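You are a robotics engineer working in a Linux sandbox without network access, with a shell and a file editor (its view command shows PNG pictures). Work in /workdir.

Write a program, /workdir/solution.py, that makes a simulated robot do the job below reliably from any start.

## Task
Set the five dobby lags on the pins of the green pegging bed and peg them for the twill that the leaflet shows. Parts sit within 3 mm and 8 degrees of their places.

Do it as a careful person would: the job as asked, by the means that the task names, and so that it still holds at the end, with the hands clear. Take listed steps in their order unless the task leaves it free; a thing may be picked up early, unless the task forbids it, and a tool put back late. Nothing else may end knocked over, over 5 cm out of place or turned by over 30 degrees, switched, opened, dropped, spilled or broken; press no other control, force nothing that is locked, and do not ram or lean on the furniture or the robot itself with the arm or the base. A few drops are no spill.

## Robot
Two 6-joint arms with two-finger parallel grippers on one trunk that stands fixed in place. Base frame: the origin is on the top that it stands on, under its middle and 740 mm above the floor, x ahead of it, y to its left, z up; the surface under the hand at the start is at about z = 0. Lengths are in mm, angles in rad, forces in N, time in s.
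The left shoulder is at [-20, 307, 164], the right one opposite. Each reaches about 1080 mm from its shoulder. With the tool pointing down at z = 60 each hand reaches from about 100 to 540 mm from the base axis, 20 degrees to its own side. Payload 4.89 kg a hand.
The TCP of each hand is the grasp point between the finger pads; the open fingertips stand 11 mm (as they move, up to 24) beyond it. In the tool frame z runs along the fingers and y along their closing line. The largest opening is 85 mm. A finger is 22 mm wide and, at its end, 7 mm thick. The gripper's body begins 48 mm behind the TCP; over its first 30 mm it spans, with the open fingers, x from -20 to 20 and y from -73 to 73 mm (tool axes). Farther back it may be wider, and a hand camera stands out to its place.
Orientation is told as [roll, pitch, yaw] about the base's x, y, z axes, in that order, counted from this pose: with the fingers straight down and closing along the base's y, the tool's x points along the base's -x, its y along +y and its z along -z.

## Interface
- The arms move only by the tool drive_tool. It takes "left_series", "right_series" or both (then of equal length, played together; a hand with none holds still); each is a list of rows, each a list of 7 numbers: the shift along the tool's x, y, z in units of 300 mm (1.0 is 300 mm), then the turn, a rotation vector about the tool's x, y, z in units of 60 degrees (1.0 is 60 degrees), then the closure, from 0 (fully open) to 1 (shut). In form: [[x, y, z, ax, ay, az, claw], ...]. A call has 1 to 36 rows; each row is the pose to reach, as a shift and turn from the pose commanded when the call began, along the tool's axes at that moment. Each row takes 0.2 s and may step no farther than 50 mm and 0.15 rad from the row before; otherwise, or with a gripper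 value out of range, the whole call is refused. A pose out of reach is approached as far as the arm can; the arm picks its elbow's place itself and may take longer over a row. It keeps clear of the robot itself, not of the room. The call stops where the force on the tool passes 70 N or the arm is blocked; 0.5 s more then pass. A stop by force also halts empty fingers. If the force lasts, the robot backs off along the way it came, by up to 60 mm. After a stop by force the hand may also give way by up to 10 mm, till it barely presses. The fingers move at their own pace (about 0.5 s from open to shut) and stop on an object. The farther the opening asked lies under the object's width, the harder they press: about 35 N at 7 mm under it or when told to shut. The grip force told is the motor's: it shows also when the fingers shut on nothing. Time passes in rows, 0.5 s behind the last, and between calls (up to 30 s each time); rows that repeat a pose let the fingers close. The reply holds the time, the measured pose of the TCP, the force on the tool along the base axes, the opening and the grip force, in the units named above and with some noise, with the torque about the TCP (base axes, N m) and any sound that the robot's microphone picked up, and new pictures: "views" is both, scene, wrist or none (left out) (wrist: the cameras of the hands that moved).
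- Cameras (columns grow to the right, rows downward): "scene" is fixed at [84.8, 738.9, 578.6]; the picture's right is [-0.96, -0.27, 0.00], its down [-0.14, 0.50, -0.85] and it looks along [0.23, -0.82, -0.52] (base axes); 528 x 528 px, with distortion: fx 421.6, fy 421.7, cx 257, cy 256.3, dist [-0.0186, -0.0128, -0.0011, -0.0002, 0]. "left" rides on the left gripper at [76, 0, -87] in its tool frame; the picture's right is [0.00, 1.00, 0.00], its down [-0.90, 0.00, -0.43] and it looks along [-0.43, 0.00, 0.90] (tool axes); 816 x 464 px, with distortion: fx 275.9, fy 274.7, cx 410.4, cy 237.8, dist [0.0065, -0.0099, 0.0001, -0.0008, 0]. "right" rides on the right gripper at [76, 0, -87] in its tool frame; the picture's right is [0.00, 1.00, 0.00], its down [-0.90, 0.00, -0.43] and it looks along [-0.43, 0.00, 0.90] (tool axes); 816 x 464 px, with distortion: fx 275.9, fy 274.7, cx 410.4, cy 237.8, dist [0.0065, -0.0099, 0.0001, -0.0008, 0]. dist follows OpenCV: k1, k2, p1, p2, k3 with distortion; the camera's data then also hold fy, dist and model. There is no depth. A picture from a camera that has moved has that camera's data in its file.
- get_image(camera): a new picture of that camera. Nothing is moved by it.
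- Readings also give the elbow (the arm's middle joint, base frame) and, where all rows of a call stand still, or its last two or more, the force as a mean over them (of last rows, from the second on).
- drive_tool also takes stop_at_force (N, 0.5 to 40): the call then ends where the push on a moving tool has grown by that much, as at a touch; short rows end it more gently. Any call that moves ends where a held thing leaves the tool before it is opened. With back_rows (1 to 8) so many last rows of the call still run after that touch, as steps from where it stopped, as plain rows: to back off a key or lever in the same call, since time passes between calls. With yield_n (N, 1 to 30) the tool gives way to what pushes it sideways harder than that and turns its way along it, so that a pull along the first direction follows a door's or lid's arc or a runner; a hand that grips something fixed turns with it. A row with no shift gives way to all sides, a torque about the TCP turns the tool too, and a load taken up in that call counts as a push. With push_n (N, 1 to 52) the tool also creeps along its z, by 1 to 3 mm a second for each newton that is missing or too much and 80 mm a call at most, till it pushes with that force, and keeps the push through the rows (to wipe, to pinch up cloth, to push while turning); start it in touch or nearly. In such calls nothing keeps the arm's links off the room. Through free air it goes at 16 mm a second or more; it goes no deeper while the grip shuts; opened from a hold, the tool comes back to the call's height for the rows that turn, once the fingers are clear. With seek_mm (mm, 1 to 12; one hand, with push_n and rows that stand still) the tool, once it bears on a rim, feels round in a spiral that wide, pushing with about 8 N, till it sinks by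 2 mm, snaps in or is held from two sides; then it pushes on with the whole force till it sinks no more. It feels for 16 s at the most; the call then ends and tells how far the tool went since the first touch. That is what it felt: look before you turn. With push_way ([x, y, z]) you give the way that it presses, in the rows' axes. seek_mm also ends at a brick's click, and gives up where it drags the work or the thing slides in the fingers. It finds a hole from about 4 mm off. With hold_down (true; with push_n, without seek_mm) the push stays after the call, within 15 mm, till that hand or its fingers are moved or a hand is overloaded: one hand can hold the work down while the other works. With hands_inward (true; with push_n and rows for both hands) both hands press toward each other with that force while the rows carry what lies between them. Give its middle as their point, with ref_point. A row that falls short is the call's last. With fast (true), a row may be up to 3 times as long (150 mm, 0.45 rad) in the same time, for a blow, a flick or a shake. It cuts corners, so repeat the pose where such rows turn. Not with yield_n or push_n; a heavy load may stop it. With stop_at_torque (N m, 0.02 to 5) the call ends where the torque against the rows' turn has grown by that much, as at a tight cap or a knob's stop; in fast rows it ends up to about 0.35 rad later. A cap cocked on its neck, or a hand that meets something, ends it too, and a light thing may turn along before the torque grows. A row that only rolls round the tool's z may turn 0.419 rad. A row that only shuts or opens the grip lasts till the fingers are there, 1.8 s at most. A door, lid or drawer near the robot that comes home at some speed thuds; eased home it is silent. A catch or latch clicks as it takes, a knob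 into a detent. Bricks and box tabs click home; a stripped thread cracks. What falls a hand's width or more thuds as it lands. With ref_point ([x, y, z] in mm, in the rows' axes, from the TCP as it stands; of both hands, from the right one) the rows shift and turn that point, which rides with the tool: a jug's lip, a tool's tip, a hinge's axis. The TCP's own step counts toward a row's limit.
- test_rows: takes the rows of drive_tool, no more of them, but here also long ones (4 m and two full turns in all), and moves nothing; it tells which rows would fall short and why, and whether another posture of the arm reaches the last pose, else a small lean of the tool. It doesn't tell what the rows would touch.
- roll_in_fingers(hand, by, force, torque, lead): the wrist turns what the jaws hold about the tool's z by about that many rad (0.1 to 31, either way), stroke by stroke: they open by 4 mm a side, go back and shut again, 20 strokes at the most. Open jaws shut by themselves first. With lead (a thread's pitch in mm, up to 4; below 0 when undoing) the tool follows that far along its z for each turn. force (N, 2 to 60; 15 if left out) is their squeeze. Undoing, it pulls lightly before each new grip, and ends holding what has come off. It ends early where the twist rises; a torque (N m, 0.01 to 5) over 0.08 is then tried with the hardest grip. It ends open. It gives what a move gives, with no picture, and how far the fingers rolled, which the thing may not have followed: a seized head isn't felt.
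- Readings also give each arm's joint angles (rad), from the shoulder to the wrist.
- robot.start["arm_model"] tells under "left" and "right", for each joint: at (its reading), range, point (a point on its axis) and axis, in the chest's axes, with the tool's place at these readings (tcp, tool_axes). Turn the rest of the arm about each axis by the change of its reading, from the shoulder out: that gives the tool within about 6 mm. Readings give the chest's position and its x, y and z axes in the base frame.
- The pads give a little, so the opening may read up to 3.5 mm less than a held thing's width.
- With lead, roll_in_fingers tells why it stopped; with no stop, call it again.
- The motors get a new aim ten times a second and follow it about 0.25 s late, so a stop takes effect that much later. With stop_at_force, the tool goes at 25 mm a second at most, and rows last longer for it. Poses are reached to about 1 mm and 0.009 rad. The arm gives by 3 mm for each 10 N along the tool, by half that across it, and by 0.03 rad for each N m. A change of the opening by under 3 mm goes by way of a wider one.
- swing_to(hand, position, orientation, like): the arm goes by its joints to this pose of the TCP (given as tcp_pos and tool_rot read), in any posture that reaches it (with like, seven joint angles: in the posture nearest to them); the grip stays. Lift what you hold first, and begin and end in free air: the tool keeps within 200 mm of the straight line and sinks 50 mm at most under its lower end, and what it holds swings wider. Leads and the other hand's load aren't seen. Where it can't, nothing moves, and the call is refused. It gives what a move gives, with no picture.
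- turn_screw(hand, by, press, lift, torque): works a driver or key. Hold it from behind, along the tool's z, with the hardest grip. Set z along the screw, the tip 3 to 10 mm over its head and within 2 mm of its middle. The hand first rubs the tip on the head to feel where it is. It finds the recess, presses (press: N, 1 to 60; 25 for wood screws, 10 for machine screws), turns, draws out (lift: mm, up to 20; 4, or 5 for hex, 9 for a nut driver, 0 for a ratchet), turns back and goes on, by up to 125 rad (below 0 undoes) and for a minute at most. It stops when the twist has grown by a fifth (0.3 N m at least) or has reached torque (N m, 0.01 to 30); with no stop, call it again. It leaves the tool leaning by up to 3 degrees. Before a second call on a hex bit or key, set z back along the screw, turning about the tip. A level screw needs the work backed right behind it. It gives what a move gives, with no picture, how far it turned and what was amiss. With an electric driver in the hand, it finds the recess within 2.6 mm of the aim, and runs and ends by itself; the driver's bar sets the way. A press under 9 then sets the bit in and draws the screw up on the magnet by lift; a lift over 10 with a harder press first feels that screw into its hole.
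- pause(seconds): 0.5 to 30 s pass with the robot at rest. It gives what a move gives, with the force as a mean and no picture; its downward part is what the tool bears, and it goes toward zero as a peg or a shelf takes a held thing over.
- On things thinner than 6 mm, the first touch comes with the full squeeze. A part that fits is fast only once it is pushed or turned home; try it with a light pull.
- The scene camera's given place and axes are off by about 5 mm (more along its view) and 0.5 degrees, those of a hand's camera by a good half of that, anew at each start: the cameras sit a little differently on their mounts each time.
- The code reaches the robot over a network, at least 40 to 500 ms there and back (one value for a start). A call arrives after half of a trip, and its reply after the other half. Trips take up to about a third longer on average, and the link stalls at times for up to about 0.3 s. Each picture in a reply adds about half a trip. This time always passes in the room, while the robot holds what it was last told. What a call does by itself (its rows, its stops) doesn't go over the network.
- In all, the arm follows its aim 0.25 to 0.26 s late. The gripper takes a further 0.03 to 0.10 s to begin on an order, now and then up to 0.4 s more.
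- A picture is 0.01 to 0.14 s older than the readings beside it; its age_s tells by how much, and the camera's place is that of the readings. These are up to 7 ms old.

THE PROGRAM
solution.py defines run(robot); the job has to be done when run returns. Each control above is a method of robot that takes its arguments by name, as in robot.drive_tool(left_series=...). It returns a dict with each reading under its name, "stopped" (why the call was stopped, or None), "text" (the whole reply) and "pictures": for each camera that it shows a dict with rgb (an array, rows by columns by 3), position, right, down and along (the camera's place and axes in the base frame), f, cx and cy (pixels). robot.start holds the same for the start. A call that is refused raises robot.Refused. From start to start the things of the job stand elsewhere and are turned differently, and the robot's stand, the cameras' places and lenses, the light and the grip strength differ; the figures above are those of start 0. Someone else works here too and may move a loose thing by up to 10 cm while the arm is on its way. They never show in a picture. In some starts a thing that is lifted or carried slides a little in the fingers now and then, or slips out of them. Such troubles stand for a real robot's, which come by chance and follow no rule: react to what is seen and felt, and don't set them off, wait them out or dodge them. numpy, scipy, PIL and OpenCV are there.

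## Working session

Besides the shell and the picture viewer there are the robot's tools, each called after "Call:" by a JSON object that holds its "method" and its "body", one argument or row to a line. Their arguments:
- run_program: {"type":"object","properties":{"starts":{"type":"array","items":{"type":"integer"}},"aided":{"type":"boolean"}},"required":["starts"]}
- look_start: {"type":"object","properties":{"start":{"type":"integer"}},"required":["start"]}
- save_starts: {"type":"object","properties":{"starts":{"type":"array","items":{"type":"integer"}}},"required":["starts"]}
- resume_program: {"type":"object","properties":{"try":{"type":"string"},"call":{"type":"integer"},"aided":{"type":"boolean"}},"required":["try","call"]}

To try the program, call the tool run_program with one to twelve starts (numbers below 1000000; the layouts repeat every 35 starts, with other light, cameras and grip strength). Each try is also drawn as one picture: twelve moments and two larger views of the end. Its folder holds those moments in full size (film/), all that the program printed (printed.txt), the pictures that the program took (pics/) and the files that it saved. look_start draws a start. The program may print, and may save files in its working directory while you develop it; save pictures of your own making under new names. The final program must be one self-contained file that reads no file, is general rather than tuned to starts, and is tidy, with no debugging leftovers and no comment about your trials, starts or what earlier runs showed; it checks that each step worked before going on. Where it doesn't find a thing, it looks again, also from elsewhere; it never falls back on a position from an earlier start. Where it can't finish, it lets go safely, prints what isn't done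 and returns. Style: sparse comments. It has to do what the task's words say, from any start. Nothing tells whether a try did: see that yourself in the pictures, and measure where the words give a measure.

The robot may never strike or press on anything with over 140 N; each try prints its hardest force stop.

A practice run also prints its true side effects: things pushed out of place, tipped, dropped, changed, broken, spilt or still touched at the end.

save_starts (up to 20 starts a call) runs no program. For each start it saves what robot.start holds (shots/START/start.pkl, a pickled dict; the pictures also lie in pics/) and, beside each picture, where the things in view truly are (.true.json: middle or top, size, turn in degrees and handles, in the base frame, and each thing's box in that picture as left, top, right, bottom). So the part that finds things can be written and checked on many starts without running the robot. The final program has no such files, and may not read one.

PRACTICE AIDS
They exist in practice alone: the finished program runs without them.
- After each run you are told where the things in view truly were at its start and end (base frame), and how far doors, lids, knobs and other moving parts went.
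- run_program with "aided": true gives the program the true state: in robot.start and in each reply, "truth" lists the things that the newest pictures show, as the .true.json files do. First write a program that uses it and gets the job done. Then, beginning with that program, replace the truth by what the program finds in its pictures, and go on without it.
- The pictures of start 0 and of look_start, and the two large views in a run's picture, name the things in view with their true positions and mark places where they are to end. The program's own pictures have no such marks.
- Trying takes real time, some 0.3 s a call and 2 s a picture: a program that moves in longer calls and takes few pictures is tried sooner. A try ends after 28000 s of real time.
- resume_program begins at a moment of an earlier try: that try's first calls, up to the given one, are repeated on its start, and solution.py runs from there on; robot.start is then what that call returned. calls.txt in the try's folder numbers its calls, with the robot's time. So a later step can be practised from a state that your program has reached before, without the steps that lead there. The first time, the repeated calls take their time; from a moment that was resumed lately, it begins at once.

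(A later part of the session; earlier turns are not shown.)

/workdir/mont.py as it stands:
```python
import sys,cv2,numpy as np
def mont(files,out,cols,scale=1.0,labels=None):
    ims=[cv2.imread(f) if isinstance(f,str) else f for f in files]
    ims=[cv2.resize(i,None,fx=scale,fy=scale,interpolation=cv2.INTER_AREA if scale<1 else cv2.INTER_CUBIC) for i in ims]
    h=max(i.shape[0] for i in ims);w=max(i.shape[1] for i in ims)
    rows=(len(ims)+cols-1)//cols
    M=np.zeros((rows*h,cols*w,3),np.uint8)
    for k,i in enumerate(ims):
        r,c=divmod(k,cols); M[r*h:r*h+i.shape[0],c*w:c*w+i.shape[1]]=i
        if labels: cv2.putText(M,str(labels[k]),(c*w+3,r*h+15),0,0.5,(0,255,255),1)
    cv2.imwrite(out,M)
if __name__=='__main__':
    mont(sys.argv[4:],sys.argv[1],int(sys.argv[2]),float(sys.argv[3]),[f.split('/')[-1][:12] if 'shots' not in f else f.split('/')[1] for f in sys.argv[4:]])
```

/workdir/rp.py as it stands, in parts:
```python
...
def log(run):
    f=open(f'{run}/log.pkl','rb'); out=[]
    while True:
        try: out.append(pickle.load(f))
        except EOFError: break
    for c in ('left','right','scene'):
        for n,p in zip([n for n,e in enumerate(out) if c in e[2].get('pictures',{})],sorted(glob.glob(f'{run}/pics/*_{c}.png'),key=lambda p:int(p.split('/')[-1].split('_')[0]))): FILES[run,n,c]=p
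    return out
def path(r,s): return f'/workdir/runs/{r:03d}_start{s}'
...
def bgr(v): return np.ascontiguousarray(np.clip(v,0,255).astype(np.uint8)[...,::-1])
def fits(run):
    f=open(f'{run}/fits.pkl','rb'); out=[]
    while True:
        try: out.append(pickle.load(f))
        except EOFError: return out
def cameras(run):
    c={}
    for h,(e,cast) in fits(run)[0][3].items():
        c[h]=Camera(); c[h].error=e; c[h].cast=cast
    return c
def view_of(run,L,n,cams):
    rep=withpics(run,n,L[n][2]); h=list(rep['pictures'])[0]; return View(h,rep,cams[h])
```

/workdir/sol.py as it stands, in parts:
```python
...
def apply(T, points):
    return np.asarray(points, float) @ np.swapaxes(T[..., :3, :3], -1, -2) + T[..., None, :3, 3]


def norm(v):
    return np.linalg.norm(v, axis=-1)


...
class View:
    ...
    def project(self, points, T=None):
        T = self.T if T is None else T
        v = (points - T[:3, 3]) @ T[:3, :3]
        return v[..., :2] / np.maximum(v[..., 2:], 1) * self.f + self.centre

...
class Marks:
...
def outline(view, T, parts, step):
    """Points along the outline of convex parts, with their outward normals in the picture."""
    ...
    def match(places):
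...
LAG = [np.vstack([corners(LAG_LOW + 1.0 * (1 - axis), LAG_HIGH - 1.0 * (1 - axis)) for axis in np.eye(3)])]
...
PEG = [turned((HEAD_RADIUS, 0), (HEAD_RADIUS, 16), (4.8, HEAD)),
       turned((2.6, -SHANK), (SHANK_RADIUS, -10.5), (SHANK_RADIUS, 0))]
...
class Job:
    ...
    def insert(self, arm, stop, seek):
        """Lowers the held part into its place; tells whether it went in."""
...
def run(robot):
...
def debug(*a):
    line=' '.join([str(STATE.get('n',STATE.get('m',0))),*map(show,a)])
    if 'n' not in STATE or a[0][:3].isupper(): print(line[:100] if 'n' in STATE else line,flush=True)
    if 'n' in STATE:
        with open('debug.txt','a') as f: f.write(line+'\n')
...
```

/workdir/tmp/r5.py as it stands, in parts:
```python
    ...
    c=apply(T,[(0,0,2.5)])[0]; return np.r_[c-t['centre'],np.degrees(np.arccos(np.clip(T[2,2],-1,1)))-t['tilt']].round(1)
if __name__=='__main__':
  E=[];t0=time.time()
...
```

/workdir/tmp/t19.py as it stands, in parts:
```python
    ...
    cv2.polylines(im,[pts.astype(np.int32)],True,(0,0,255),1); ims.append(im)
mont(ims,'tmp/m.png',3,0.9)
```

Call:
{"method": "run_program", "body": {
  "starts": [104,106,107,109,112,114,115,117,118,119,121,124],
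  "aided": true
}}

```text
start 104: the program ran to its end; ended at 2275 s after 589 calls; force stops 0; side effects: none; picture: runs/013_start104/film.png
truly, at the start (base frame, mm): pegging bed middle [298.0, 170.0, 16.0], turned -1.0 degrees; wooden lag middle [215.0, 478.0, 15.0], turned 99.0 degrees; wooden lag middle [306.0, 443.0, 17.0], turned -93.0 degrees; wooden lag middle [360.0, 439.0, 17.0], turned -93.0 degrees; wooden lag middle [413.0, 436.0, 17.0], turned -93.0 degrees; wooden lag middle [461.0, 483.0, 17.0], turned -94.0 degrees; blue dobby peg middle [497.0, 179.0, 16.0], turned 61.0 degrees; blue dobby peg middle [365.0, -44.0, 25.0], turned -101.0 degrees; blue dobby peg middle [200.0, 30.0, 16.0], turned -134.0 degrees; blue dobby peg middle [483.0, -4.0, 16.0], turned -77.0 degrees; red dobby peg middle [490.0, -260.0, 16.0], turned -145.0 degrees; blue dobby peg middle [333.0, 35.0, 16.0], turned -62.0 degrees; blue dobby peg middle [212.0, -197.0, 16.0], turned 61.0 degrees; blue dobby peg middle [480.0, -190.0, 16.0], turned -158.0 degrees; blue dobby peg middle [492.0, -44.0, 16.0], turned 178.0 degrees; red dobby peg middle [251.0, -234.0, 25.0], turned -40.0 degrees
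truly, at the end (base frame, mm): pegging bed middle [298.0, 170.0, 16.0], turned -1.0 degrees; wooden lag middle [300.0, 260.0, 24.0], turned -1.0 degrees; wooden lag middle [306.0, 443.0, 17.0], turned -93.0 degrees; wooden lag middle [335.0, 422.0, 17.0], turned -93.0 degrees; wooden lag middle [298.0, 181.0, 24.0], turned 179.0 degrees; wooden lag middle [297.0, 101.0, 24.0], turned 179.0 degrees; blue dobby peg middle [497.0, 179.0, 16.0], turned 61.0 degrees; blue dobby peg middle [365.0, -44.0, 25.0], turned -101.0 degrees; blue dobby peg middle [200.0, 30.0, 16.0], turned -134.0 degrees; blue dobby peg middle [483.0, -4.0, 16.0], turned -77.0 degrees; red dobby peg middle [490.0, -260.0, 16.0], turned -145.0 degrees; blue dobby peg middle [333.0, 35.0, 16.0], turned -62.0 degrees; blue dobby peg middle [212.0, -197.0, 16.0], turned 61.0 degrees; blue dobby peg middle [480.0, -190.0, 16.0], turned -158.0 degrees; blue dobby peg middle [492.0, -44.0, 16.0], turned 178.0 degrees; red dobby peg middle [251.0, -234.0, 25.0], turned -40.0 degrees
37 TROUBLE it has moved None
43 TROUBLE there is no room to take it None
49 TROUBLE there is no room to take it None
55 TROUBLE there is no room to take it None
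61 TROUBLE there is no room to take it None
117 TROUBLE there is no room to take it None
124 TROUBLE there is no room to take it None
130 TROUBLE there is no room to take it None
136 TROUBLE there is no room to take it None
143 TROUBLE there is no room to take it None
149 TROUBLE there is no room to take it None
155 TROUBLE there is no room to take it None
161 TROUBLE there is no room to take it None
168 TROUBLE there is no room to take it None
174 TROUBLE there is no room to take it None
181 TROUBLE there is no room to take it None
187 TROUBLE there is no room to take it None
191 SEARCH
278 SEARCH
401 SEARCH
421 TROUBLE there is no room to take it None
428 TROUBLE there is no room to take it None
434 TROUBLE there is no room to take it None
440 TROUBLE there is no room to take it None
446 TROUBLE there is no room to take it None
452 TROUBLE there is no room to take it None
458 TROUBLE there is no room to take it None
465 TROUBLE there is no room to take it None
469 SEARCH
Stopped: no more parts that can be taken were found
Not done: lag 2, lag 4, the blue peg in hole 1 of lag 1, the blue peg in hole 2 of lag 1, the blue peg in hole 2 of lag 2, the blue peg in hole 3 of lag 2, the red peg in hole 6 of lag 2, the blue peg in hole 3 of lag 3, the blue peg in hole 4 of lag 3, the blue peg in hole 4 of lag 4, the blue peg in hole 5 of lag 4, the red peg in hole 6 of lag 4, the blue peg in hole 1 of lag 5, the blue peg in hole 5 of lag 5

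start 106: the program ran to its end; ended at 816 s after 355 calls; force stops 0; side effects: none; picture: runs/013_start106/film.png
truly, at the start (base frame, mm): pegging bed middle [237.0, -134.0, 16.0], turned -180.0 degrees; wooden lag middle [180.0, 216.0, 13.0], turned 52.0 degrees; wooden lag middle [305.0, 228.0, 17.0], turned -101.0 degrees; wooden lag middle [347.0, 155.0, 17.0], turned -100.0 degrees; wooden lag middle [400.0, 145.0, 17.0], turned -100.0 degrees; wooden lag middle [481.0, 169.0, 17.0], turned -90.0 degrees; blue dobby peg middle [199.0, -295.0, 16.0], turned -9.0 degrees; blue dobby peg middle [494.0, -195.0, 16.0], turned 103.0 degrees; blue dobby peg middle [234.0, -412.0, 16.0], turned 165.0 degrees; blue dobby peg middle [171.0, -381.0, 16.0], turned -139.0 degrees; red dobby peg middle [368.0, -509.0, 16.0], turned -82.0 degrees; blue dobby peg middle [363.0, -343.0, 15.0], turned 64.0 degrees; blue dobby peg middle [302.0, -485.0, 25.0], turned 42.0 degrees; blue dobby peg middle [272.0, -281.0, 16.0], turned -118.0 degrees; blue dobby peg middle [408.0, -288.0, 16.0], turned -57.0 degrees; red dobby peg middle [564.0, -363.0, 16.0], turned -174.0 degrees
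truly, at the end (base frame, mm): pegging bed middle [237.0, -134.0, 16.0], turned -180.0 degrees; wooden lag middle [237.0, -105.0, 24.0], turned 0.0 degrees; wooden lag middle [238.0, -225.0, 24.0], turned -180.0 degrees; wooden lag middle [236.0, -145.0, 24.0], turned -180.0 degrees; wooden lag middle [237.0, -65.0, 24.0], turned -180.0 degrees; wooden lag middle [237.0, -186.0, 24.0], turned 0.0 degrees; blue dobby peg middle [279.0, -105.0, 35.0], turned 6.0 degrees; blue dobby peg middle [195.0, -186.0, 35.0], turned 119.0 degrees; blue dobby peg middle [279.0, -65.0, 35.0], turned -179.0 degrees; blue dobby peg middle [307.0, -65.0, 35.0], turned -155.0 degrees; blue dobby peg middle [195.0, -225.0, 35.0], turned -135.0 degrees; blue dobby peg middle [250.0, -145.0, 35.0], turned -26.0 degrees; red dobby peg middle [167.0, -105.0, 35.0], turned -103.0 degrees; blue dobby peg middle [222.0, -145.0, 35.0], turned 58.0 degrees; peg rack middle [364.0, -400.0, 12.0], turned -90.0 degrees
The lags are set and pegged.

start 107: the program ran to its end; ended at 903 s after 350 calls; force stops 0; side effects: none; picture: runs/013_start107/film.png
truly, at the start (base frame, mm): pegging bed middle [353.0, -74.0, 16.0], turned -176.0 degrees; wooden lag middle [185.0, 207.0, 14.0], turned -70.0 degrees; wooden lag middle [287.0, 207.0, 17.0], turned -90.0 degrees; wooden lag middle [341.0, 207.0, 17.0], turned -90.0 degrees; wooden lag middle [395.0, 207.0, 17.0], turned -90.0 degrees; wooden lag middle [519.0, 237.0, 14.0], turned -130.0 degrees; blue dobby peg middle [160.0, -329.0, 16.0], turned -121.0 degrees; blue dobby peg middle [193.0, -490.0, 16.0], turned 98.0 degrees; blue dobby peg middle [390.0, -526.0, 16.0], turned -70.0 degrees; blue dobby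 peg middle [517.0, -77.0, 16.0], turned 61.0 degrees; red dobby peg middle [223.0, -528.0, 16.0], turned 117.0 degrees; blue dobby peg middle [193.0, -423.0, 6.0], turned -87.0 degrees; blue dobby peg middle [564.0, -377.0, 16.0], turned -5.0 degrees; blue dobby peg middle [436.0, -357.0, 25.0], turned -151.0 degrees; blue dobby peg middle [505.0, -327.0, 16.0], turned -104.0 degrees; red dobby peg middle [202.0, -310.0, 16.0], turned 48.0 degrees
truly, at the end (base frame, mm): pegging bed middle [353.0, -74.0, 16.0], turned -176.0 degrees; wooden lag middle [359.0, -164.0, 24.0], turned -176.0 degrees; wooden lag middle [354.0, -86.0, 24.0], turned -176.0 degrees; wooden lag middle [347.0, -5.0, 24.0], turned -176.0 degrees; wooden lag middle [351.0, -45.0, 24.0], turned -176.0 degrees; wooden lag middle [356.0, -125.0, 24.0], turned -176.0 degrees; blue dobby peg middle [340.0, -86.0, 35.0], turned -102.0 degrees; blue dobby peg middle [342.0, -125.0, 35.0], turned 163.0 degrees; blue dobby peg middle [314.0, -127.0, 35.0], turned -5.0 degrees; blue dobby peg middle [389.0, -2.0, 35.0], turned 80.0 degrees; red dobby peg middle [286.0, -130.0, 35.0], turned -149.0 degrees; blue dobby peg middle [368.0, -85.0, 35.0], turned 64.0 degrees; blue dobby peg middle [365.0, -44.0, 35.0], turned 59.0 degrees; blue dobby peg middle [317.0, -168.0, 35.0], turned -117.0 degrees; blue dobby peg middle [429.0, -159.0, 35.0], turned -58.0 degrees; red dobby peg middle [281.0, -50.0, 35.0], turned 66.0 degrees
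101 TROUBLE the fingers did not shut on it None
274 SEARCH
297 SEARCH
303 TROUBLE it is no longer there None
307 SEARCH
320 TROUBLE it is no longer there None
324 SEARCH
329 TROUBLE it is no longer there None
The lags are set and pegged.

start 109: the program ran to its end; ended at 685 s after 320 calls; force stops 0; side effects: none; picture: runs/013_start109/film.png
truly, at the start (base frame, mm): pegging bed middle [207.0, -124.0, 16.0], turned 10.0 degrees; wooden lag middle [175.0, 232.0, 14.0], turned 140.0 degrees; wooden lag middle [306.0, 203.0, 17.0], turned -83.0 degrees; wooden lag middle [359.0, 209.0, 17.0], turned -83.0 degrees; wooden lag middle [445.0, -9.0, 13.0], turned 88.0 degrees; wooden lag middle [504.0, 265.0, 15.0], turned 79.0 degrees; blue dobby peg middle [383.0, -264.0, 16.0], turned -109.0 degrees; blue dobby peg middle [480.0, -261.0, 16.0], turned -7.0 degrees; blue dobby peg middle [520.0, -448.0, 16.0], turned 145.0 degrees; blue dobby peg middle [237.0, -521.0, 16.0], turned 149.0 degrees; red dobby peg middle [480.0, -363.0, 25.0], turned -112.0 degrees; blue dobby peg middle [552.0, -364.0, 16.0], turned 68.0 degrees; blue dobby peg middle [303.0, -359.0, 25.0], turned 14.0 degrees; blue dobby peg middle [520.0, -506.0, 16.0], turned 138.0 degrees; blue dobby peg middle [490.0, -224.0, 16.0], turned 60.0 degrees; red dobby peg middle [326.0, -494.0, 25.0], turned -121.0 degrees
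truly, at the end (base frame, mm): pegging bed middle [207.0, -124.0, 16.0], turned 10.0 degrees; wooden lag middle [198.0, -74.0, 24.0], turned -170.0 degrees; wooden lag middle [219.0, -192.0, 24.0], turned -170.0 degrees; wooden lag middle [204.0, -114.0, 24.0], turned -170.0 degrees; wooden lag middle [191.0, -34.0, 24.0], turned 10.0 degrees; wooden lag middle [212.0, -153.0, 24.0], turned 10.0 degrees; blue dobby peg middle [121.0, -46.0, 35.0], turned -54.0 degrees; blue dobby peg middle [239.0, -66.0, 35.0], turned 32.0 degrees; blue dobby peg middle [212.0, -72.0, 35.0], turned -146.0 degrees; blue dobby peg middle [151.0, -204.0, 35.0], turned -156.0 degrees; red dobby peg middle [267.0, -61.0, 35.0], turned -57.0 degrees; blue dobby peg middle [232.0, -28.0, 35.0], turned 122.0 degrees; blue dobby peg middle [198.0, -155.0, 35.0], turned 69.0 degrees; blue dobby peg middle [218.0, -111.0, 35.0], turned -153.0 degrees; blue dobby peg middle [190.0, -116.0, 35.0], turned 100.0 degrees; red dobby peg middle [281.0, -141.0, 35.0], turned -50.0 degrees
The lags are set and pegged.

start 112: the program ran to its end; ended at 682 s after 319 calls; force stops 0; side effects: none; picture: runs/013_start112/film.png
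truly, at the start (base frame, mm): pegging bed middle [375.0, 154.0, 16.0], turned -91.0 degrees; wooden lag middle [181.0, 436.0, 8.0], turned -74.0 degrees; wooden lag middle [277.0, 442.0, 17.0], turned 89.0 degrees; wooden lag middle [343.0, 446.0, 17.0], turned -78.0 degrees; wooden lag middle [406.0, 464.0, 17.0], turned -66.0 degrees; wooden lag middle [648.0, 507.0, 8.0], turned 86.0 degrees; blue dobby peg middle [187.0, -204.0, 16.0], turned 143.0 degrees; blue dobby peg middle [405.0, -300.0, 16.0], turned -2.0 degrees; blue dobby peg middle [431.0, -21.0, 16.0], turned -47.0 degrees; blue dobby peg middle [213.0, 145.0, 16.0], turned 132.0 degrees; red dobby peg middle [280.0, -292.0, 16.0], turned -146.0 degrees; blue dobby peg middle [198.0, -112.0, 16.0], turned -68.0 degrees; blue dobby peg middle [186.0, 6.0, 16.0], turned 20.0 degrees; blue dobby peg middle [421.0, -270.0, 16.0], turned 165.0 degrees; blue dobby peg middle [205.0, -44.0, 16.0], turned -21.0 degrees; red dobby peg middle [545.0, -242.0, 16.0], turned 50.0 degrees
truly, at the end (base frame, mm): pegging bed middle [375.0, 154.0, 16.0], turned -91.0 degrees; wooden lag middle [425.0, 153.0, 24.0], turned -91.0 degrees; wooden lag middle [386.0, 154.0, 24.0], turned 89.0 degrees; wooden lag middle [306.0, 156.0, 24.0], turned -91.0 degrees; wooden lag middle [466.0, 152.0, 24.0], turned -91.0 degrees; wooden lag middle [345.0, 154.0, 24.0], turned 89.0 degrees; blue dobby peg middle [467.0, 222.0, 35.0], turned -160.0 degrees; blue dobby peg middle [346.0, 196.0, 35.0], turned 57.0 degrees; blue dobby peg middle [386.0, 167.0, 35.0], turned -33.0 degrees; blue dobby peg middle [307.0, 199.0, 35.0], turned 147.0 degrees; red dobby peg middle [423.0, 83.0, 35.0], turned -134.0 degrees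; blue dobby peg middle [465.0, 110.0, 35.0], turned -25.0 degrees; blue dobby peg middle [385.0, 140.0, 35.0], turned 48.0 degrees; blue dobby peg middle [345.0, 168.0, 35.0], turned -150.0 degrees; blue dobby peg middle [424.0, 139.0, 35.0], turned 8.0 degrees; red dobby peg middle [344.0, 85.0, 35.0], turned 101.0 degrees
73 TROUBLE the fingers did not shut on it None
111 TROUBLE there is no room to take it None
The lags are set and pegged.

start 114: the program ran to its end; ended at 787 s after 293 calls; force stops 0; side effects: none; picture: runs/013_start114/film.png
truly, at the start (base frame, mm): pegging bed middle [384.0, -43.0, 16.0], turned -175.0 degrees; wooden lag middle [192.0, 270.0, 14.0], turned 55.0 degrees; wooden lag middle [311.0, 291.0, 17.0], turned -94.0 degrees; wooden lag middle [365.0, 287.0, 17.0], turned -94.0 degrees; wooden lag middle [419.0, 283.0, 17.0], turned -94.0 degrees; wooden lag middle [473.0, 278.0, 17.0], turned -94.0 degrees; blue dobby peg middle [220.0, -217.0, 6.0], turned 90.0 degrees; blue dobby peg middle [297.0, -216.0, 25.0], turned -59.0 degrees; blue dobby peg middle [264.0, -187.0, 16.0], turned -81.0 degrees; blue dobby peg middle [281.0, -427.0, 16.0], turned -53.0 degrees; red dobby peg middle [210.0, -389.0, 16.0], turned -118.0 degrees; blue dobby peg middle [196.0, -214.0, 16.0], turned 66.0 degrees; blue dobby peg middle [456.0, -197.0, 16.0], turned 51.0 degrees; blue dobby peg middle [556.0, -315.0, 16.0], turned 74.0 degrees; red dobby peg middle [304.0, -335.0, 15.0], turned -92.0 degrees; blue dobby peg middle [216.0, -272.0, 16.0], turned -48.0 degrees
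truly, at the end (base frame, mm): pegging bed middle [384.0, -43.0, 16.0], turned -175.0 degrees; wooden lag middle [388.0, -93.0, 24.0], turned 5.0 degrees; wooden lag middle [385.0, -53.0, 24.0], turned -175.0 degrees; wooden lag middle [379.0, 26.0, 24.0], turned -176.0 degrees; wooden lag middle [392.0, -133.0, 24.0], turned -175.0 degrees; wooden lag middle [382.0, -13.0, 24.0], turned -175.0 degrees; blue dobby peg middle [374.0, -94.0, 35.0], turned -130.0 degrees; blue dobby peg middle [350.0, -136.0, 35.0], turned -54.0 degrees; blue dobby peg middle [347.0, -97.0, 35.0], turned -77.0 degrees; blue dobby peg middle [372.0, -55.0, 35.0], turned 13.0 degrees; red dobby peg middle [312.0, -19.0, 35.0], turned -36.0 degrees; blue dobby peg middle [424.0, -10.0, 35.0], turned -175.0 degrees; blue dobby peg middle [396.0, -12.0, 35.0], turned 84.0 degrees; blue dobby peg middle [462.0, -127.0, 35.0], turned 56.0 degrees; blue dobby peg middle [399.0, -52.0, 35.0], turned 109.0 degrees; red dobby peg middle [318.0, -99.0, 35.0], turned 140.0 degrees
The lags are set and pegged.

start 115: the program ran to its end; ended at 683 s after 326 calls; force stops 0; side effects: none; picture: runs/013_start115/film.png
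truly, at the start (base frame, mm): pegging bed middle [363.0, -22.0, 16.0], turned -155.0 degrees; wooden lag middle [219.0, 262.0, 13.0], turned -84.0 degrees; wooden lag middle [132.0, 207.0, 8.0], turned -82.0 degrees; wooden lag middle [361.0, 300.0, 17.0], turned -84.0 degrees; wooden lag middle [415.0, 306.0, 17.0], turned -84.0 degrees; wooden lag middle [469.0, 312.0, 17.0], turned -84.0 degrees; blue dobby peg middle [513.0, -288.0, 16.0], turned -22.0 degrees; blue dobby peg middle [501.0, -416.0, 16.0], turned -37.0 degrees; blue dobby peg middle [309.0, -348.0, 25.0], turned 34.0 degrees; blue dobby peg middle [526.0, -330.0, 16.0], turned -6.0 degrees; blue dobby peg middle [195.0, -288.0, 16.0], turned 102.0 degrees; blue dobby peg middle [361.0, -322.0, 25.0], turned 87.0 degrees; blue dobby peg middle [181.0, -152.0, 16.0], turned 163.0 degrees; blue dobby peg middle [449.0, -435.0, 16.0], turned -151.0 degrees; red dobby peg middle [342.0, -415.0, 16.0], turned -147.0 degrees; blue dobby peg middle [173.0, -80.0, 16.0], turned 49.0 degrees
truly, at the end (base frame, mm): pegging bed middle [363.0, -22.0, 16.0], turned -155.0 degrees; wooden lag middle [350.0, 4.0, 24.0], turned -155.0 degrees; wooden lag middle [385.0, -68.0, 24.0], turned -155.0 degrees; wooden lag middle [333.0, 40.0, 24.0], turned -155.0 degrees; wooden lag middle [368.0, -32.0, 24.0], turned -155.0 degrees; wooden lag middle [402.0, -104.0, 24.0], turned -155.0 degrees; blue dobby peg middle [355.0, -38.0, 35.0], turned 25.0 degrees; blue dobby peg middle [381.0, -27.0, 35.0], turned -13.0 degrees; blue dobby peg middle [347.0, -86.0, 35.0], turned 74.0 degrees; blue dobby peg middle [465.0, -74.0, 35.0], turned 19.0 degrees; red dobby peg middle [286.0, -26.0, 35.0], turned -73.0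 degrees; blue dobby peg middle [371.0, 58.0, 35.0], turned 143.0 degrees; blue dobby peg middle [364.0, -122.0, 35.0], turned 127.0 degrees; blue dobby peg middle [388.0, 21.0, 35.0], turned 158.0 degrees; blue dobby peg middle [362.0, 10.0, 35.0], turned -96.0 degrees; red dobby peg middle [322.0, -97.0, 35.0], turned -107.0 degrees
The lags are set and pegged.

start 117: the program ran to its end; ended at 718 s after 342 calls; force stops 0; side effects: none; picture: runs/013_start117/film.png
truly, at the start (base frame, mm): pegging bed middle [377.0, -11.0, 16.0], turned 5.0 degrees; wooden lag middle [214.0, 351.0, 15.0], turned -136.0 degrees; wooden lag middle [111.0, -46.0, 8.0], turned -105.0 degrees; wooden lag middle [344.0, 376.0, 17.0], turned -103.0 degrees; wooden lag middle [412.0, 289.0, 17.0], turned -96.0 degrees; wooden lag middle [494.0, 347.0, 17.0], turned 70.0 degrees; blue dobby peg middle [362.0, -355.0, 15.0], turned -105.0 degrees; blue dobby peg middle [359.0, -305.0, 25.0], turned -58.0 degrees; blue dobby peg middle [275.0, -400.0, 11.0], turned -178.0 degrees; blue dobby peg middle [275.0, -207.0, 25.0], turned 66.0 degrees; red dobby peg middle [528.0, -395.0, 16.0], turned 134.0 degrees; blue dobby peg middle [217.0, -210.0, 16.0], turned 1.0 degrees; blue dobby peg middle [215.0, -258.0, 16.0], turned 0.0 degrees; blue dobby peg middle [513.0, -330.0, 16.0], turned -94.0 degrees; blue dobby peg middle [215.0, -136.0, 16.0], turned -70.0 degrees; red dobby peg middle [329.0, -433.0, 16.0], turned -177.0 degrees
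truly, at the end (base frame, mm): pegging bed middle [377.0, -11.0, 16.0], turned 5.0 degrees; wooden lag middle [380.0, -39.0, 24.0], turned -175.0 degrees; wooden lag middle [373.0, 40.0, 24.0], turned -175.0 degrees; wooden lag middle [383.0, -80.0, 24.0], turned -175.0 degrees; wooden lag middle [370.0, 80.0, 24.0], turned -175.0 degrees; wooden lag middle [376.0, 0.0, 24.0], turned 5.0 degrees; blue dobby peg middle [411.0, 83.0, 35.0], turned 81.0 degrees; blue dobby peg middle [338.0, -43.0, 35.0], turned -23.0 degrees; blue dobby peg middle [300.0, 73.0, 35.0], turned -118.0 degrees; blue dobby peg middle [314.0, -86.0, 35.0], turned 86.0 degrees; red dobby peg middle [443.0, 46.0, 35.0], turned -175.0 degrees; blue dobby peg middle [363.0, -1.0, 35.0], turned -10.0 degrees; blue dobby peg middle [390.0, 1.0, 35.0], turned 35.0 degrees; blue dobby peg middle [366.0, -41.0, 35.0], turned -74.0 degrees; blue dobby peg middle [387.0, 40.0, 35.0], turned -65.0 degrees; red dobby peg middle [450.0, -33.0, 35.0], turned -111.0 degrees
69 TROUBLE it slipped from the fingers stopped in row 7 (left hand): the held thing left the tool; t
The lags are set and pegged.

start 118: the program ran to its end; ended at 694 s after 308 calls; force stops 0; side effects: none; picture: runs/013_start118/film.png
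truly, at the start (base frame, mm): pegging bed middle [295.0, 40.0, 16.0], turned -90.0 degrees; wooden lag middle [74.0, 168.0, 8.0], turned 89.0 degrees; wooden lag middle [272.0, 334.0, 17.0], turned -90.0 degrees; wooden lag middle [326.0, 333.0, 17.0], turned -90.0 degrees; wooden lag middle [445.0, 78.0, 8.0], turned 86.0 degrees; wooden lag middle [508.0, 365.0, 13.0], turned -62.0 degrees; blue dobby peg middle [163.0, -73.0, 16.0], turned 82.0 degrees; blue dobby peg middle [257.0, -285.0, 25.0], turned -157.0 degrees; blue dobby peg middle [119.0, -48.0, 16.0], turned -88.0 degrees; blue dobby peg middle [370.0, -310.0, 25.0], turned 25.0 degrees; red dobby peg middle [494.0, -212.0, 16.0], turned 25.0 degrees; blue dobby peg middle [357.0, -161.0, 25.0], turned 176.0 degrees; blue dobby peg middle [325.0, -157.0, 25.0], turned -112.0 degrees; blue dobby peg middle [145.0, 97.0, 16.0], turned -64.0 degrees; blue dobby peg middle [236.0, -127.0, 16.0], turned 78.0 degrees; red dobby peg middle [376.0, -371.0, 16.0], turned 14.0 degrees
truly, at the end (base frame, mm): pegging bed middle [295.0, 40.0, 16.0], turned -90.0 degrees; wooden lag middle [266.0, 40.0, 24.0], turned 90.0 degrees; wooden lag middle [226.0, 40.0, 24.0], turned -90.0 degrees; wooden lag middle [346.0, 39.0, 24.0], turned -90.0 degrees; wooden lag middle [306.0, 40.0, 24.0], turned 90.0 degrees; wooden lag middle [386.0, 40.0, 24.0], turned -90.0 degrees; blue dobby peg middle [305.0, 54.0, 35.0], turned 111.0 degrees; blue dobby peg middle [346.0, 26.0, 35.0], turned -113.0 degrees; blue dobby peg middle [226.0, 82.0, 35.0], turned -88.0 degrees; blue dobby peg middle [306.0, 26.0, 35.0], turned 69.0 degrees; red dobby peg middle [346.0, -31.0, 35.0], turned 55.0 degrees; blue dobby peg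 middle [386.0, -2.0, 35.0], turned -169.0 degrees; blue dobby peg middle [346.0, -3.0, 35.0], turned -96.0 degrees; blue dobby peg middle [226.0, 111.0, 35.0], turned -64.0 degrees; blue dobby peg middle [266.0, 54.0, 35.0], turned 93.0 degrees; red dobby peg middle [266.0, -29.0, 35.0], turned 73.0 degrees
The lags are set and pegged.

start 119: the program ran to its end; ended at 749 s after 361 calls; force stops 0; side effects: none; picture: runs/013_start119/film.png
truly, at the start (base frame, mm): pegging bed middle [233.0, -11.0, 16.0], turned 77.0 degrees; wooden lag middle [169.0, 272.0, 13.0], turned -126.0 degrees; wooden lag middle [304.0, 276.0, 17.0], turned -90.0 degrees; wooden lag middle [358.0, 275.0, 17.0], turned -90.0 degrees; wooden lag middle [412.0, 275.0, 17.0], turned -90.0 degrees; wooden lag middle [605.0, 340.0, 8.0], turned 102.0 degrees; blue dobby peg middle [477.0, -446.0, 16.0], turned 147.0 degrees; blue dobby peg middle [494.0, -256.0, 16.0], turned -24.0 degrees; blue dobby peg middle [307.0, -261.0, 15.0], turned -86.0 degrees; blue dobby peg middle [471.0, -413.0, 16.0], turned -165.0 degrees; red dobby peg middle [348.0, -191.0, 16.0], turned 120.0 degrees; blue dobby peg middle [536.0, -301.0, 16.0], turned 53.0 degrees; blue dobby peg middle [318.0, -473.0, 6.0], turned 0.0 degrees; blue dobby peg middle [225.0, -367.0, 16.0], turned 166.0 degrees; blue dobby peg middle [181.0, -255.0, 16.0], turned 74.0 degrees; red dobby peg middle [408.0, -195.0, 16.0], turned 87.0 degrees
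truly, at the end (base frame, mm): pegging bed middle [233.0, -11.0, 16.0], turned 77.0 degrees; wooden lag middle [222.0, -9.0, 24.0], turned -103.0 degrees; wooden lag middle [261.0, -17.0, 24.0], turned -103.0 degrees; wooden lag middle [184.0, 0.0, 24.0], turned -103.0 degrees; wooden lag middle [144.0, 10.0, 24.0], turned -103.0 degrees; wooden lag middle [300.0, -26.0, 24.0], turned 77.0 degrees; blue dobby peg middle [291.0, -67.0, 35.0], turned -148.0 degrees; blue dobby peg middle [219.0, -22.0, 35.0], turned 24.0 degrees; blue dobby peg middle [193.0, 41.0, 35.0], turned -58.0 degrees; blue dobby peg middle [251.0, -58.0, 35.0], turned -103.0 degrees; red dobby peg middle [199.0, 69.0, 35.0], turned 168.0 degrees; blue dobby peg middle [258.0, -30.0, 35.0], turned 101.0 degrees; blue dobby peg middle [154.0, 51.0, 35.0], turned 2.0 degrees; blue dobby peg middle [187.0, 13.0, 35.0], turned -178.0 degrees; blue dobby peg middle [225.0, 5.0, 35.0], turned 91.0 degrees; red dobby peg middle [278.0, 51.0, 35.0], turned 119.0 degrees
331 TROUBLE it slipped from the fingers None
The lags are set and pegged.

start 121: the program ran to its end; ended at 659 s after 298 calls; force stops 0; side effects: none; picture: runs/013_start121/film.png
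truly, at the start (base frame, mm): pegging bed middle [226.0, -67.0, 16.0], turned -142.0 degrees; wooden lag middle [177.0, 208.0, 14.0], turned -47.0 degrees; wooden lag middle [311.0, 230.0, 17.0], turned -90.0 degrees; wooden lag middle [365.0, 230.0, 17.0], turned -90.0 degrees; wooden lag middle [419.0, 230.0, 17.0], turned -90.0 degrees; wooden lag middle [473.0, 230.0, 17.0], turned -90.0 degrees; blue dobby peg middle [246.0, -423.0, 25.0], turned -173.0 degrees; blue dobby peg middle [288.0, -454.0, 16.0], turned -117.0 degrees; blue dobby peg middle [511.0, -354.0, 16.0], turned -179.0 degrees; blue dobby peg middle [190.0, -392.0, 16.0], turned -90.0 degrees; red dobby peg middle [550.0, -307.0, 16.0], turned 17.0 degrees; blue dobby peg middle [515.0, -465.0, 16.0], turned -77.0 degrees; blue dobby peg middle [417.0, -269.0, 25.0], turned 25.0 degrees; blue dobby peg middle [490.0, 9.0, 16.0], turned 47.0 degrees; blue dobby peg middle [333.0, -265.0, 25.0], turned -165.0 degrees; red dobby peg middle [562.0, -357.0, 16.0], turned 57.0 degrees
truly, at the end (base frame, mm): pegging bed middle [226.0, -67.0, 16.0], turned -142.0 degrees; wooden lag middle [257.0, -107.0, 24.0], turned -142.0 degrees; wooden lag middle [233.0, -75.0, 24.0], turned -142.0 degrees; wooden lag middle [183.0, -13.0, 24.0], turned -143.0 degrees; wooden lag middle [281.0, -139.0, 24.0], turned -142.0 degrees; wooden lag middle [208.0, -44.0, 24.0], turned -142.0 degrees; blue dobby peg middle [239.0, 30.0, 35.0], turned -151.0 degrees; blue dobby peg middle [242.0, -18.0, 35.0], turned -95.0 degrees; blue dobby peg middle [224.0, -133.0, 35.0], turned -37.0 degrees; red dobby peg middle [153.0, -86.0, 35.0], turned 70.0 degrees; blue dobby peg middle [337.0, -96.0, 35.0], turned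 47.0 degrees; blue dobby peg middle [248.0, -164.0, 35.0], turned -142.0 degrees; blue dobby peg middle [217.0, 13.0, 35.0], turned -35.0 degrees; blue dobby peg middle [219.0, -35.0, 35.0], turned 6.0 degrees
The lags are set and pegged.

start 124: the program ran to its end; ended at 1224 s after 465 calls; force stops 0; side effects: none; picture: runs/013_start124/film.png
truly, at the start (base frame, mm): pegging bed middle [312.0, -84.0, 16.0], turned 0.0 degrees; wooden lag middle [251.0, 175.0, 17.0], turned -88.0 degrees; wooden lag middle [103.0, 202.0, 8.0], turned 96.0 degrees; wooden lag middle [358.0, 180.0, 17.0], turned -88.0 degrees; wooden lag middle [417.0, 251.0, 17.0], turned 91.0 degrees; wooden lag middle [479.0, 119.0, 17.0], turned -94.0 degrees; blue dobby peg middle [372.0, -455.0, 15.0], turned -74.0 degrees; blue dobby peg middle [426.0, -407.0, 15.0], turned 34.0 degrees; blue dobby peg middle [462.0, -479.0, 11.0], turned 14.0 degrees; red dobby peg middle [257.0, -505.0, 16.0], turned 178.0 degrees; blue dobby peg middle [536.0, -371.0, 16.0], turned -88.0 degrees; blue dobby peg middle [425.0, -526.0, 16.0], turned 38.0 degrees; blue dobby peg middle [372.0, -545.0, 16.0], turned 56.0 degrees; red dobby peg middle [195.0, -405.0, 16.0], turned 156.0 degrees; blue dobby peg middle [497.0, -385.0, 16.0], turned -60.0 degrees; blue dobby peg middle [369.0, -376.0, 25.0], turned -170.0 degrees
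truly, at the end (base frame, mm): pegging bed middle [312.0, -84.0, 16.0], turned 0.0 degrees; wooden lag middle [311.0, -74.0, 24.0], turned -180.0 degrees; wooden lag middle [312.0, -153.0, 24.0], turned 0.0 degrees; wooden lag middle [312.0, -113.0, 24.0], turned -180.0 degrees; wooden lag middle [311.0, 7.0, 24.0], turned 0.0 degrees; wooden lag middle [312.0, -33.0, 24.0], turned -180.0 degrees; blue dobby peg middle [241.0, 7.0, 35.0], turned -134.0 degrees; blue dobby peg middle [353.0, 8.0, 35.0], turned -51.0 degrees; blue dobby peg middle [426.0, -408.0, 16.0], turned 34.0 degrees; blue dobby peg middle [326.0, -32.0, 35.0], turned -15.0 degrees; red dobby peg middle [382.0, -112.0, 35.0], turned -92.0 degrees; blue dobby peg middle [354.0, -33.0, 35.0], turned -44.0 degrees; blue dobby peg middle [324.0, -69.0, 39.0], turned -151.0 degrees; blue dobby peg middle [298.0, -74.0, 35.0], turned 114.0 degrees; blue dobby peg middle [242.0, -154.0, 35.0], turned 86.0 degrees; red dobby peg middle [382.0, -32.0, 35.0], turned 170.0 degrees
242 TROUBLE there is no room to take it None
265 TROUBLE there is no room to take it None
338 TROUBLE there is no room to take it None
346 TROUBLE there is no room to take it None
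352 TROUBLE there is no room to take it None
358 TROUBLE there is no room to take it None
365 TROUBLE there is no room to take it None
371 TROUBLE there is no room to take it None
375 SEARCH
400 TROUBLE it is no longer there None
404 SEARCH
411 TROUBLE it is no longer there None
415 SEARCH
447 TROUBLE it is no longer there None
451 SEARCH
457 TROUBLE it is no longer there None
Stopped: no more parts that can be taken were found
Not done: the blue peg in hole 2 of lag 2
```

```bash
cd /workdir; python3 - <<'EOF'
import re,glob,numpy as np
for f in sorted(glob.glob('runs/013_start*/debug.txt')):
    for l in open(f):
        m=re.match(r'(\d+)\s+load (\S+) (\S+) (\S+) \[(.*?)\] (TRUE \[(.*?)\] tilt (\S+))?',l)
        if m:
            d=np.array(m[5].split(),float); t=np.array(m[7].split(),float) if m[7] else np.zeros(3)
            if np.linalg.norm(t)>2 or np.abs(d[:2]).max()>2 or abs(d[2])>0.08: print(f[14:17],l.rstrip())
        m=re.match(r'(\d+)\s+check .* (\S+) (\S+) \[(.*?)\] (TRUE \[(.*?)\] tilt (\S+))?',l)
        if m and (float(m[2])<0.5 or m[5] and (np.linalg.norm(np.array(m[6].split(),float))>1.8 or float(m[7])>2)): print(f[14:17],l.rstrip())
        if 'seek' in l: print(f[14:17],l.rstrip()[:100])
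EOF
echo; grep -B6 -A2 "did not shut" runs/013_start107/debug.txt runs/013_start112/debug.txt -h | cut -c1-130
```

```text
104 73   load 23.70 0.83 0.83 [-0.5 -1.5 -0.00] TRUE [-0.40 -0.6 -4.1] tilt 2
104 74   load 23.70 0.80 0.82 [-0.9 -3.7 -0.00] TRUE [-0.28 -0.41 -5.4] tilt 4

94   check lag 2 0.90 0.91 [0.05 0.17 0.41 -0.00 -0.01] TRUE [0.18 0.11 0.00] tilt 0
96 inspect wood <518.9 237.8 21.2 tilt 3 yaw 50.0> 0.92
96 take left 0.07 42 24 <519.4 238.4 35.0 tilt 177 yaw 50.0> lag 4
97   hover 0.93 [0.6 -0.10 0.17]
99   down 0.99 [-0.30 -0.10 0.20] [-0.8 -0.15 -0.9 0.02 0.06 0.30]
100   shut 0.00 [0.20 -0.40 0.30]
101 TROUBLE the fingers did not shut on it None
107 inspect wood <574.2 234.2 16.1 tilt 0 yaw 54.8> 0.89
107 take left 0.20 42 24 <582.3 245.6 29.9 tilt 180 yaw 54.8> lag 4
--
64   check lag 3 0.90 0.91 [-0.12 -0.41 0.6 0.00 -0.00] TRUE [0.34 -0.13 0.00] tilt 0
66 inspect wood <405.7 464.2 24.7 tilt 1 yaw 114.0> 0.90
66 take left 0.12 42 24 <405.7 464.3 38.5 tilt 179 yaw 114.0> lag 5
67   hover 0.94 [0.02 -0.14 0.10]
71   down 2.74 [-0.5 0.6 2.3] [1.2 0.06 -2.8 -0.00 -0.14 -0.10]
72   shut 0.00 [-0.30 0.00 -0.10]
73 TROUBLE the fingers did not shut on it None
79 inspect wood <368.2 438.3 25.4 tilt 0 yaw 120.4> 0.89
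79 take left 0.66 42 24 <368.2 438.4 39.2 tilt 180 yaw -59.6> lag 5Traceback (most recent call last):
  File "<stdin>", line 9, in <module>
ValueError: could not convert string to float: '-0.01]'
```

```bash
cd /workdir && cat > odd.py <<'EOF'
import re,glob,sys,numpy as np
for f in sorted(glob.glob(f'/workdir/runs/{int(sys.argv[1]):03d}_start*/debug.txt')):
    s=f.split('start')[-1].split('/')[0]
    for l in open(f):
        m=re.match(r'(\d+)\s+load (\S+) (\S+) (\S+) \[(.*?)\] ?(TRUE \[(.*?)\] tilt (\S+))?',l)
        if m:
            d=np.array(m[5].split(),float); t=np.array(m[7].split(),float) if m[7] else np.zeros(3)
            if np.linalg.norm(t)>2 or np.abs(d[:2]).max()>2 or abs(d[2])>0.08: print(s,l.rstrip())
        m=re.match(r'(\d+)\s+check [^\[]* (\S+) (\S+) \[(.*?)\] ?(TRUE \[(.*?)\] tilt (\S+))?',l)
        if m and (float(m[2])<0.5 or m[5] and (np.linalg.norm(np.array(m[6].split(),float))>1.8 or float(m[7])>2)): print(s,l.rstrip())
        if 'seek' in l: print(s,l.rstrip()[:100])
EOF
python3 odd.py 13
```

```text
104 73   load 23.70 0.83 0.83 [-0.5 -1.5 -0.00] TRUE [-0.40 -0.6 -4.1] tilt 2
104 74   load 23.70 0.80 0.82 [-0.9 -3.7 -0.00] TRUE [-0.28 -0.41 -5.4] tilt 4
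106 312   load 12.50 0.72 0.77 [-0.7 -1.1 -0.17] TRUE [1.0 0.07 0.06] tilt 0
106 313   load 12.50 0.83 0.74 [-1.3 -0.7 -0.05] TRUE [1.7 0.50 1.1] tilt 9
106 351   check the blue peg in hole 5 of lag 5 0.42 0.43 [0.15 0.17 -1.0 0.00 0.00] TRUE [0.25 0.03 0.5] tilt 0
112 217   check the blue peg in hole 3 of lag 3 0.46 0.46 [-0.06 -0.02 -0.7 0.00 0.00] TRUE [1.3 0.6 0.5] tilt 0
112 265   check the blue peg in hole 2 of lag 2 0.45 0.47 [-0.04 -0.42 -2.5 0.00 0.00] TRUE [1.1 0.06 0.5] tilt 0
112 298   check the blue peg in hole 1 of lag 1 0.46 0.46 [-0.09 -0.11 0.19 0.00 0.00]
114 54   load 23.70 0.85 0.87 [-0.12 -2.3 0.00] TRUE [-0.28 -0.19 -3.3] tilt 0
114 96   load 24.00 0.83 0.84 [2.2 -1.1 -0.00] TRUE [0.19 -0.12 0.09] tilt 3
114 289   check the blue peg in hole 4 of lag 4 0.38 0.41 [0.07 0.48 0.9 0.00 0.00] TRUE [-0.10 0.15 0.5] tilt 0
115 292   check the blue peg in hole 2 of lag 1 0.73 0.84 [1.0 0.29 0.16 0.00 0.00] TRUE [1.1 1.4 0.50] tilt 0
117 94   check lag 1 0.91 0.92 [-0.23 -0.26 0.41 0.00 0.00] TRUE [0.32 -0.10 0.00] tilt 180
119 169   load 12.70 0.61 0.70 [-0.8 -1.3 -0.20] TRUE [0.13 0.41 0.19] tilt 0
119 170   load 12.70 0.21 0.21 [0.02 0.00 -0.00] TRUE [2.4 0.27 1.4] tilt 12
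119 221   check the red peg in hole 6 of lag 2 0.77 0.80 [0.02 -0.33 1.6 0.00 0.00] TRUE [2.0 -0.9 0.5] tilt 0
119 347   load 12.40 0.79 0.89 [-2.7 0.18 0.15] TRUE [-0.30 -0.32 -1.1] tilt 0
119 355   seek [-1.9 -0.09 1.1] [-0.20 0.10 1.6] stopped in row 3 (right hand): it sank and bears again,
124 109   load 23.90 0.85 0.86 [2.1 -2.3 -0.00] TRUE [-0.36 -0.16 0.06] tilt 0
124 110   load 23.90 0.83 0.84 [-1.7 -1.7 -0.00] TRUE [-2.3 -0.22 2.5] tilt 1
124 312   load 12.50 0.50 0.54 [-0.20 -1.2 -0.01] TRUE [10.1 -0.46 1.4] tilt 39
124 314   load 12.50 0.03 0.03 [-0.00 0.00 0.00] TRUE [9.6 -0.20 1.3] tilt 51
124 320   check the blue peg in hole 4 of lag 3 0.43 0.43 [0.04 0.01 -5.0 0.00 0.00] TRUE [-1.4 3.8 4.5] tilt 90
```

```bash
cd /workdir && grep -A16 "^306 insp\|^307 insp\|^305 insp" runs/013_start124/debug.txt | cut -c1-140 | head -16; cat > tmp/r6.py <<'EOF'
import sys,re,time; sys.path.insert(0,'/workdir')
from rp import *
def crop(run,n,box=(350,215,470,345),z=3,gain=1.6):
    L=LOG.setdefault(run,None) or LOG.__setitem__(run,log(run)) or LOG[run]
    v=view_of(run,L,n,cameras(run)); F=[f for f in fits(run) if f[0]==n]
    im=bgr(v.raw*gain)[box[1]:box[3],box[0]:box[2]]; im=cv2.resize(im,None,fx=z,fy=z,interpolation=cv2.INTER_CUBIC)
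    for _,col,T,_ in F:
        pts,_=outline(v,T,LAG if col=='wood' else PEG,2.5)
        for p in v.project(apply(T,pts)): cv2.circle(im,tuple(np.round((p-box[:2]+0.5)*z-0.5).astype(int)),1,(0,255,255),-1)
    cv2.putText(im,f'{run.split("start")[-1]} {n}',(2,14),0,0.5,(0,255,0),1)
    return im
LOG={}
if __name__=='__main__':
    ims=[crop(path(int(a.split(':')[0]),int(a.split(':')[1])),int(a.split(':')[2])) for a in sys.argv[1:]]
    mont(ims,'tmp/m.png',4)
EOF
python3 tmp/r6.py 13:106:312 13:106:313 13:119:169 13:119:347 13:124:312 13:124:314 12:2:267 12:2:268 12:11:299 12:3:313 12:5:290 12:8:292
```

```text
305 inspect blue <143.5 -358.4 6.0 tilt 90 yaw 0.0> 0.89
305 take right 6.86 30.50 12.50 <168.0 -353.3 23.2 tilt 130 yaw -163.2> the blue peg in hole 4 of lag 3
306   hover 0.88 [0.08 0.16 -0.23]
310   down 0.53 [-0.40 -1.0 -0.20] [0.32 -0.13 -0.44 -0.02 -0.34 0.35]
311   shut 12.70 [0.10 1.5 3.0]
312   load 12.50 0.50 0.54 [-0.20 -1.2 -0.01] TRUE [10.1 -0.46 1.4] tilt 39
314   load 12.50 0.03 0.03 [-0.00 0.00 0.00] TRUE [9.6 -0.20 1.3] tilt 51
314   bed 0.77 [-0.8 -0.40 0.00 0.00 0.00 -0.20]
316   near [0.29 -0.23 -0.44 -0.07 0.32 0.05]
317   in the blue peg in hole 4 of lag 3 1.01 [0.15 0.38 1.2] [-0.40 -0.20 -1.1] stopped in row 7 (right hand): the force on the tool change
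320   check the blue peg in hole 4 of lag 3 0.43 0.43 [0.04 0.01 -5.0 0.00 0.00] TRUE [-1.4 3.8 4.5] tilt 90
322 inspect blue <337.5 199.6 15.5 tilt 90 yaw 0.0> 0.92
322 take left 2.61 30.50 12.50 <357.4 199.8 33.3 tilt 135 yaw -179.5> the blue peg in hole 4 of lag 4
323   hover 0.91 [-0.03 -0.00 0.48]
324   down 0.01 [0.30 0.5 0.00] [0.6 -0.22 0.6 0.19 -0.06 0.09]
325   shut 12.30 [1.2 0.6 2.7]
```

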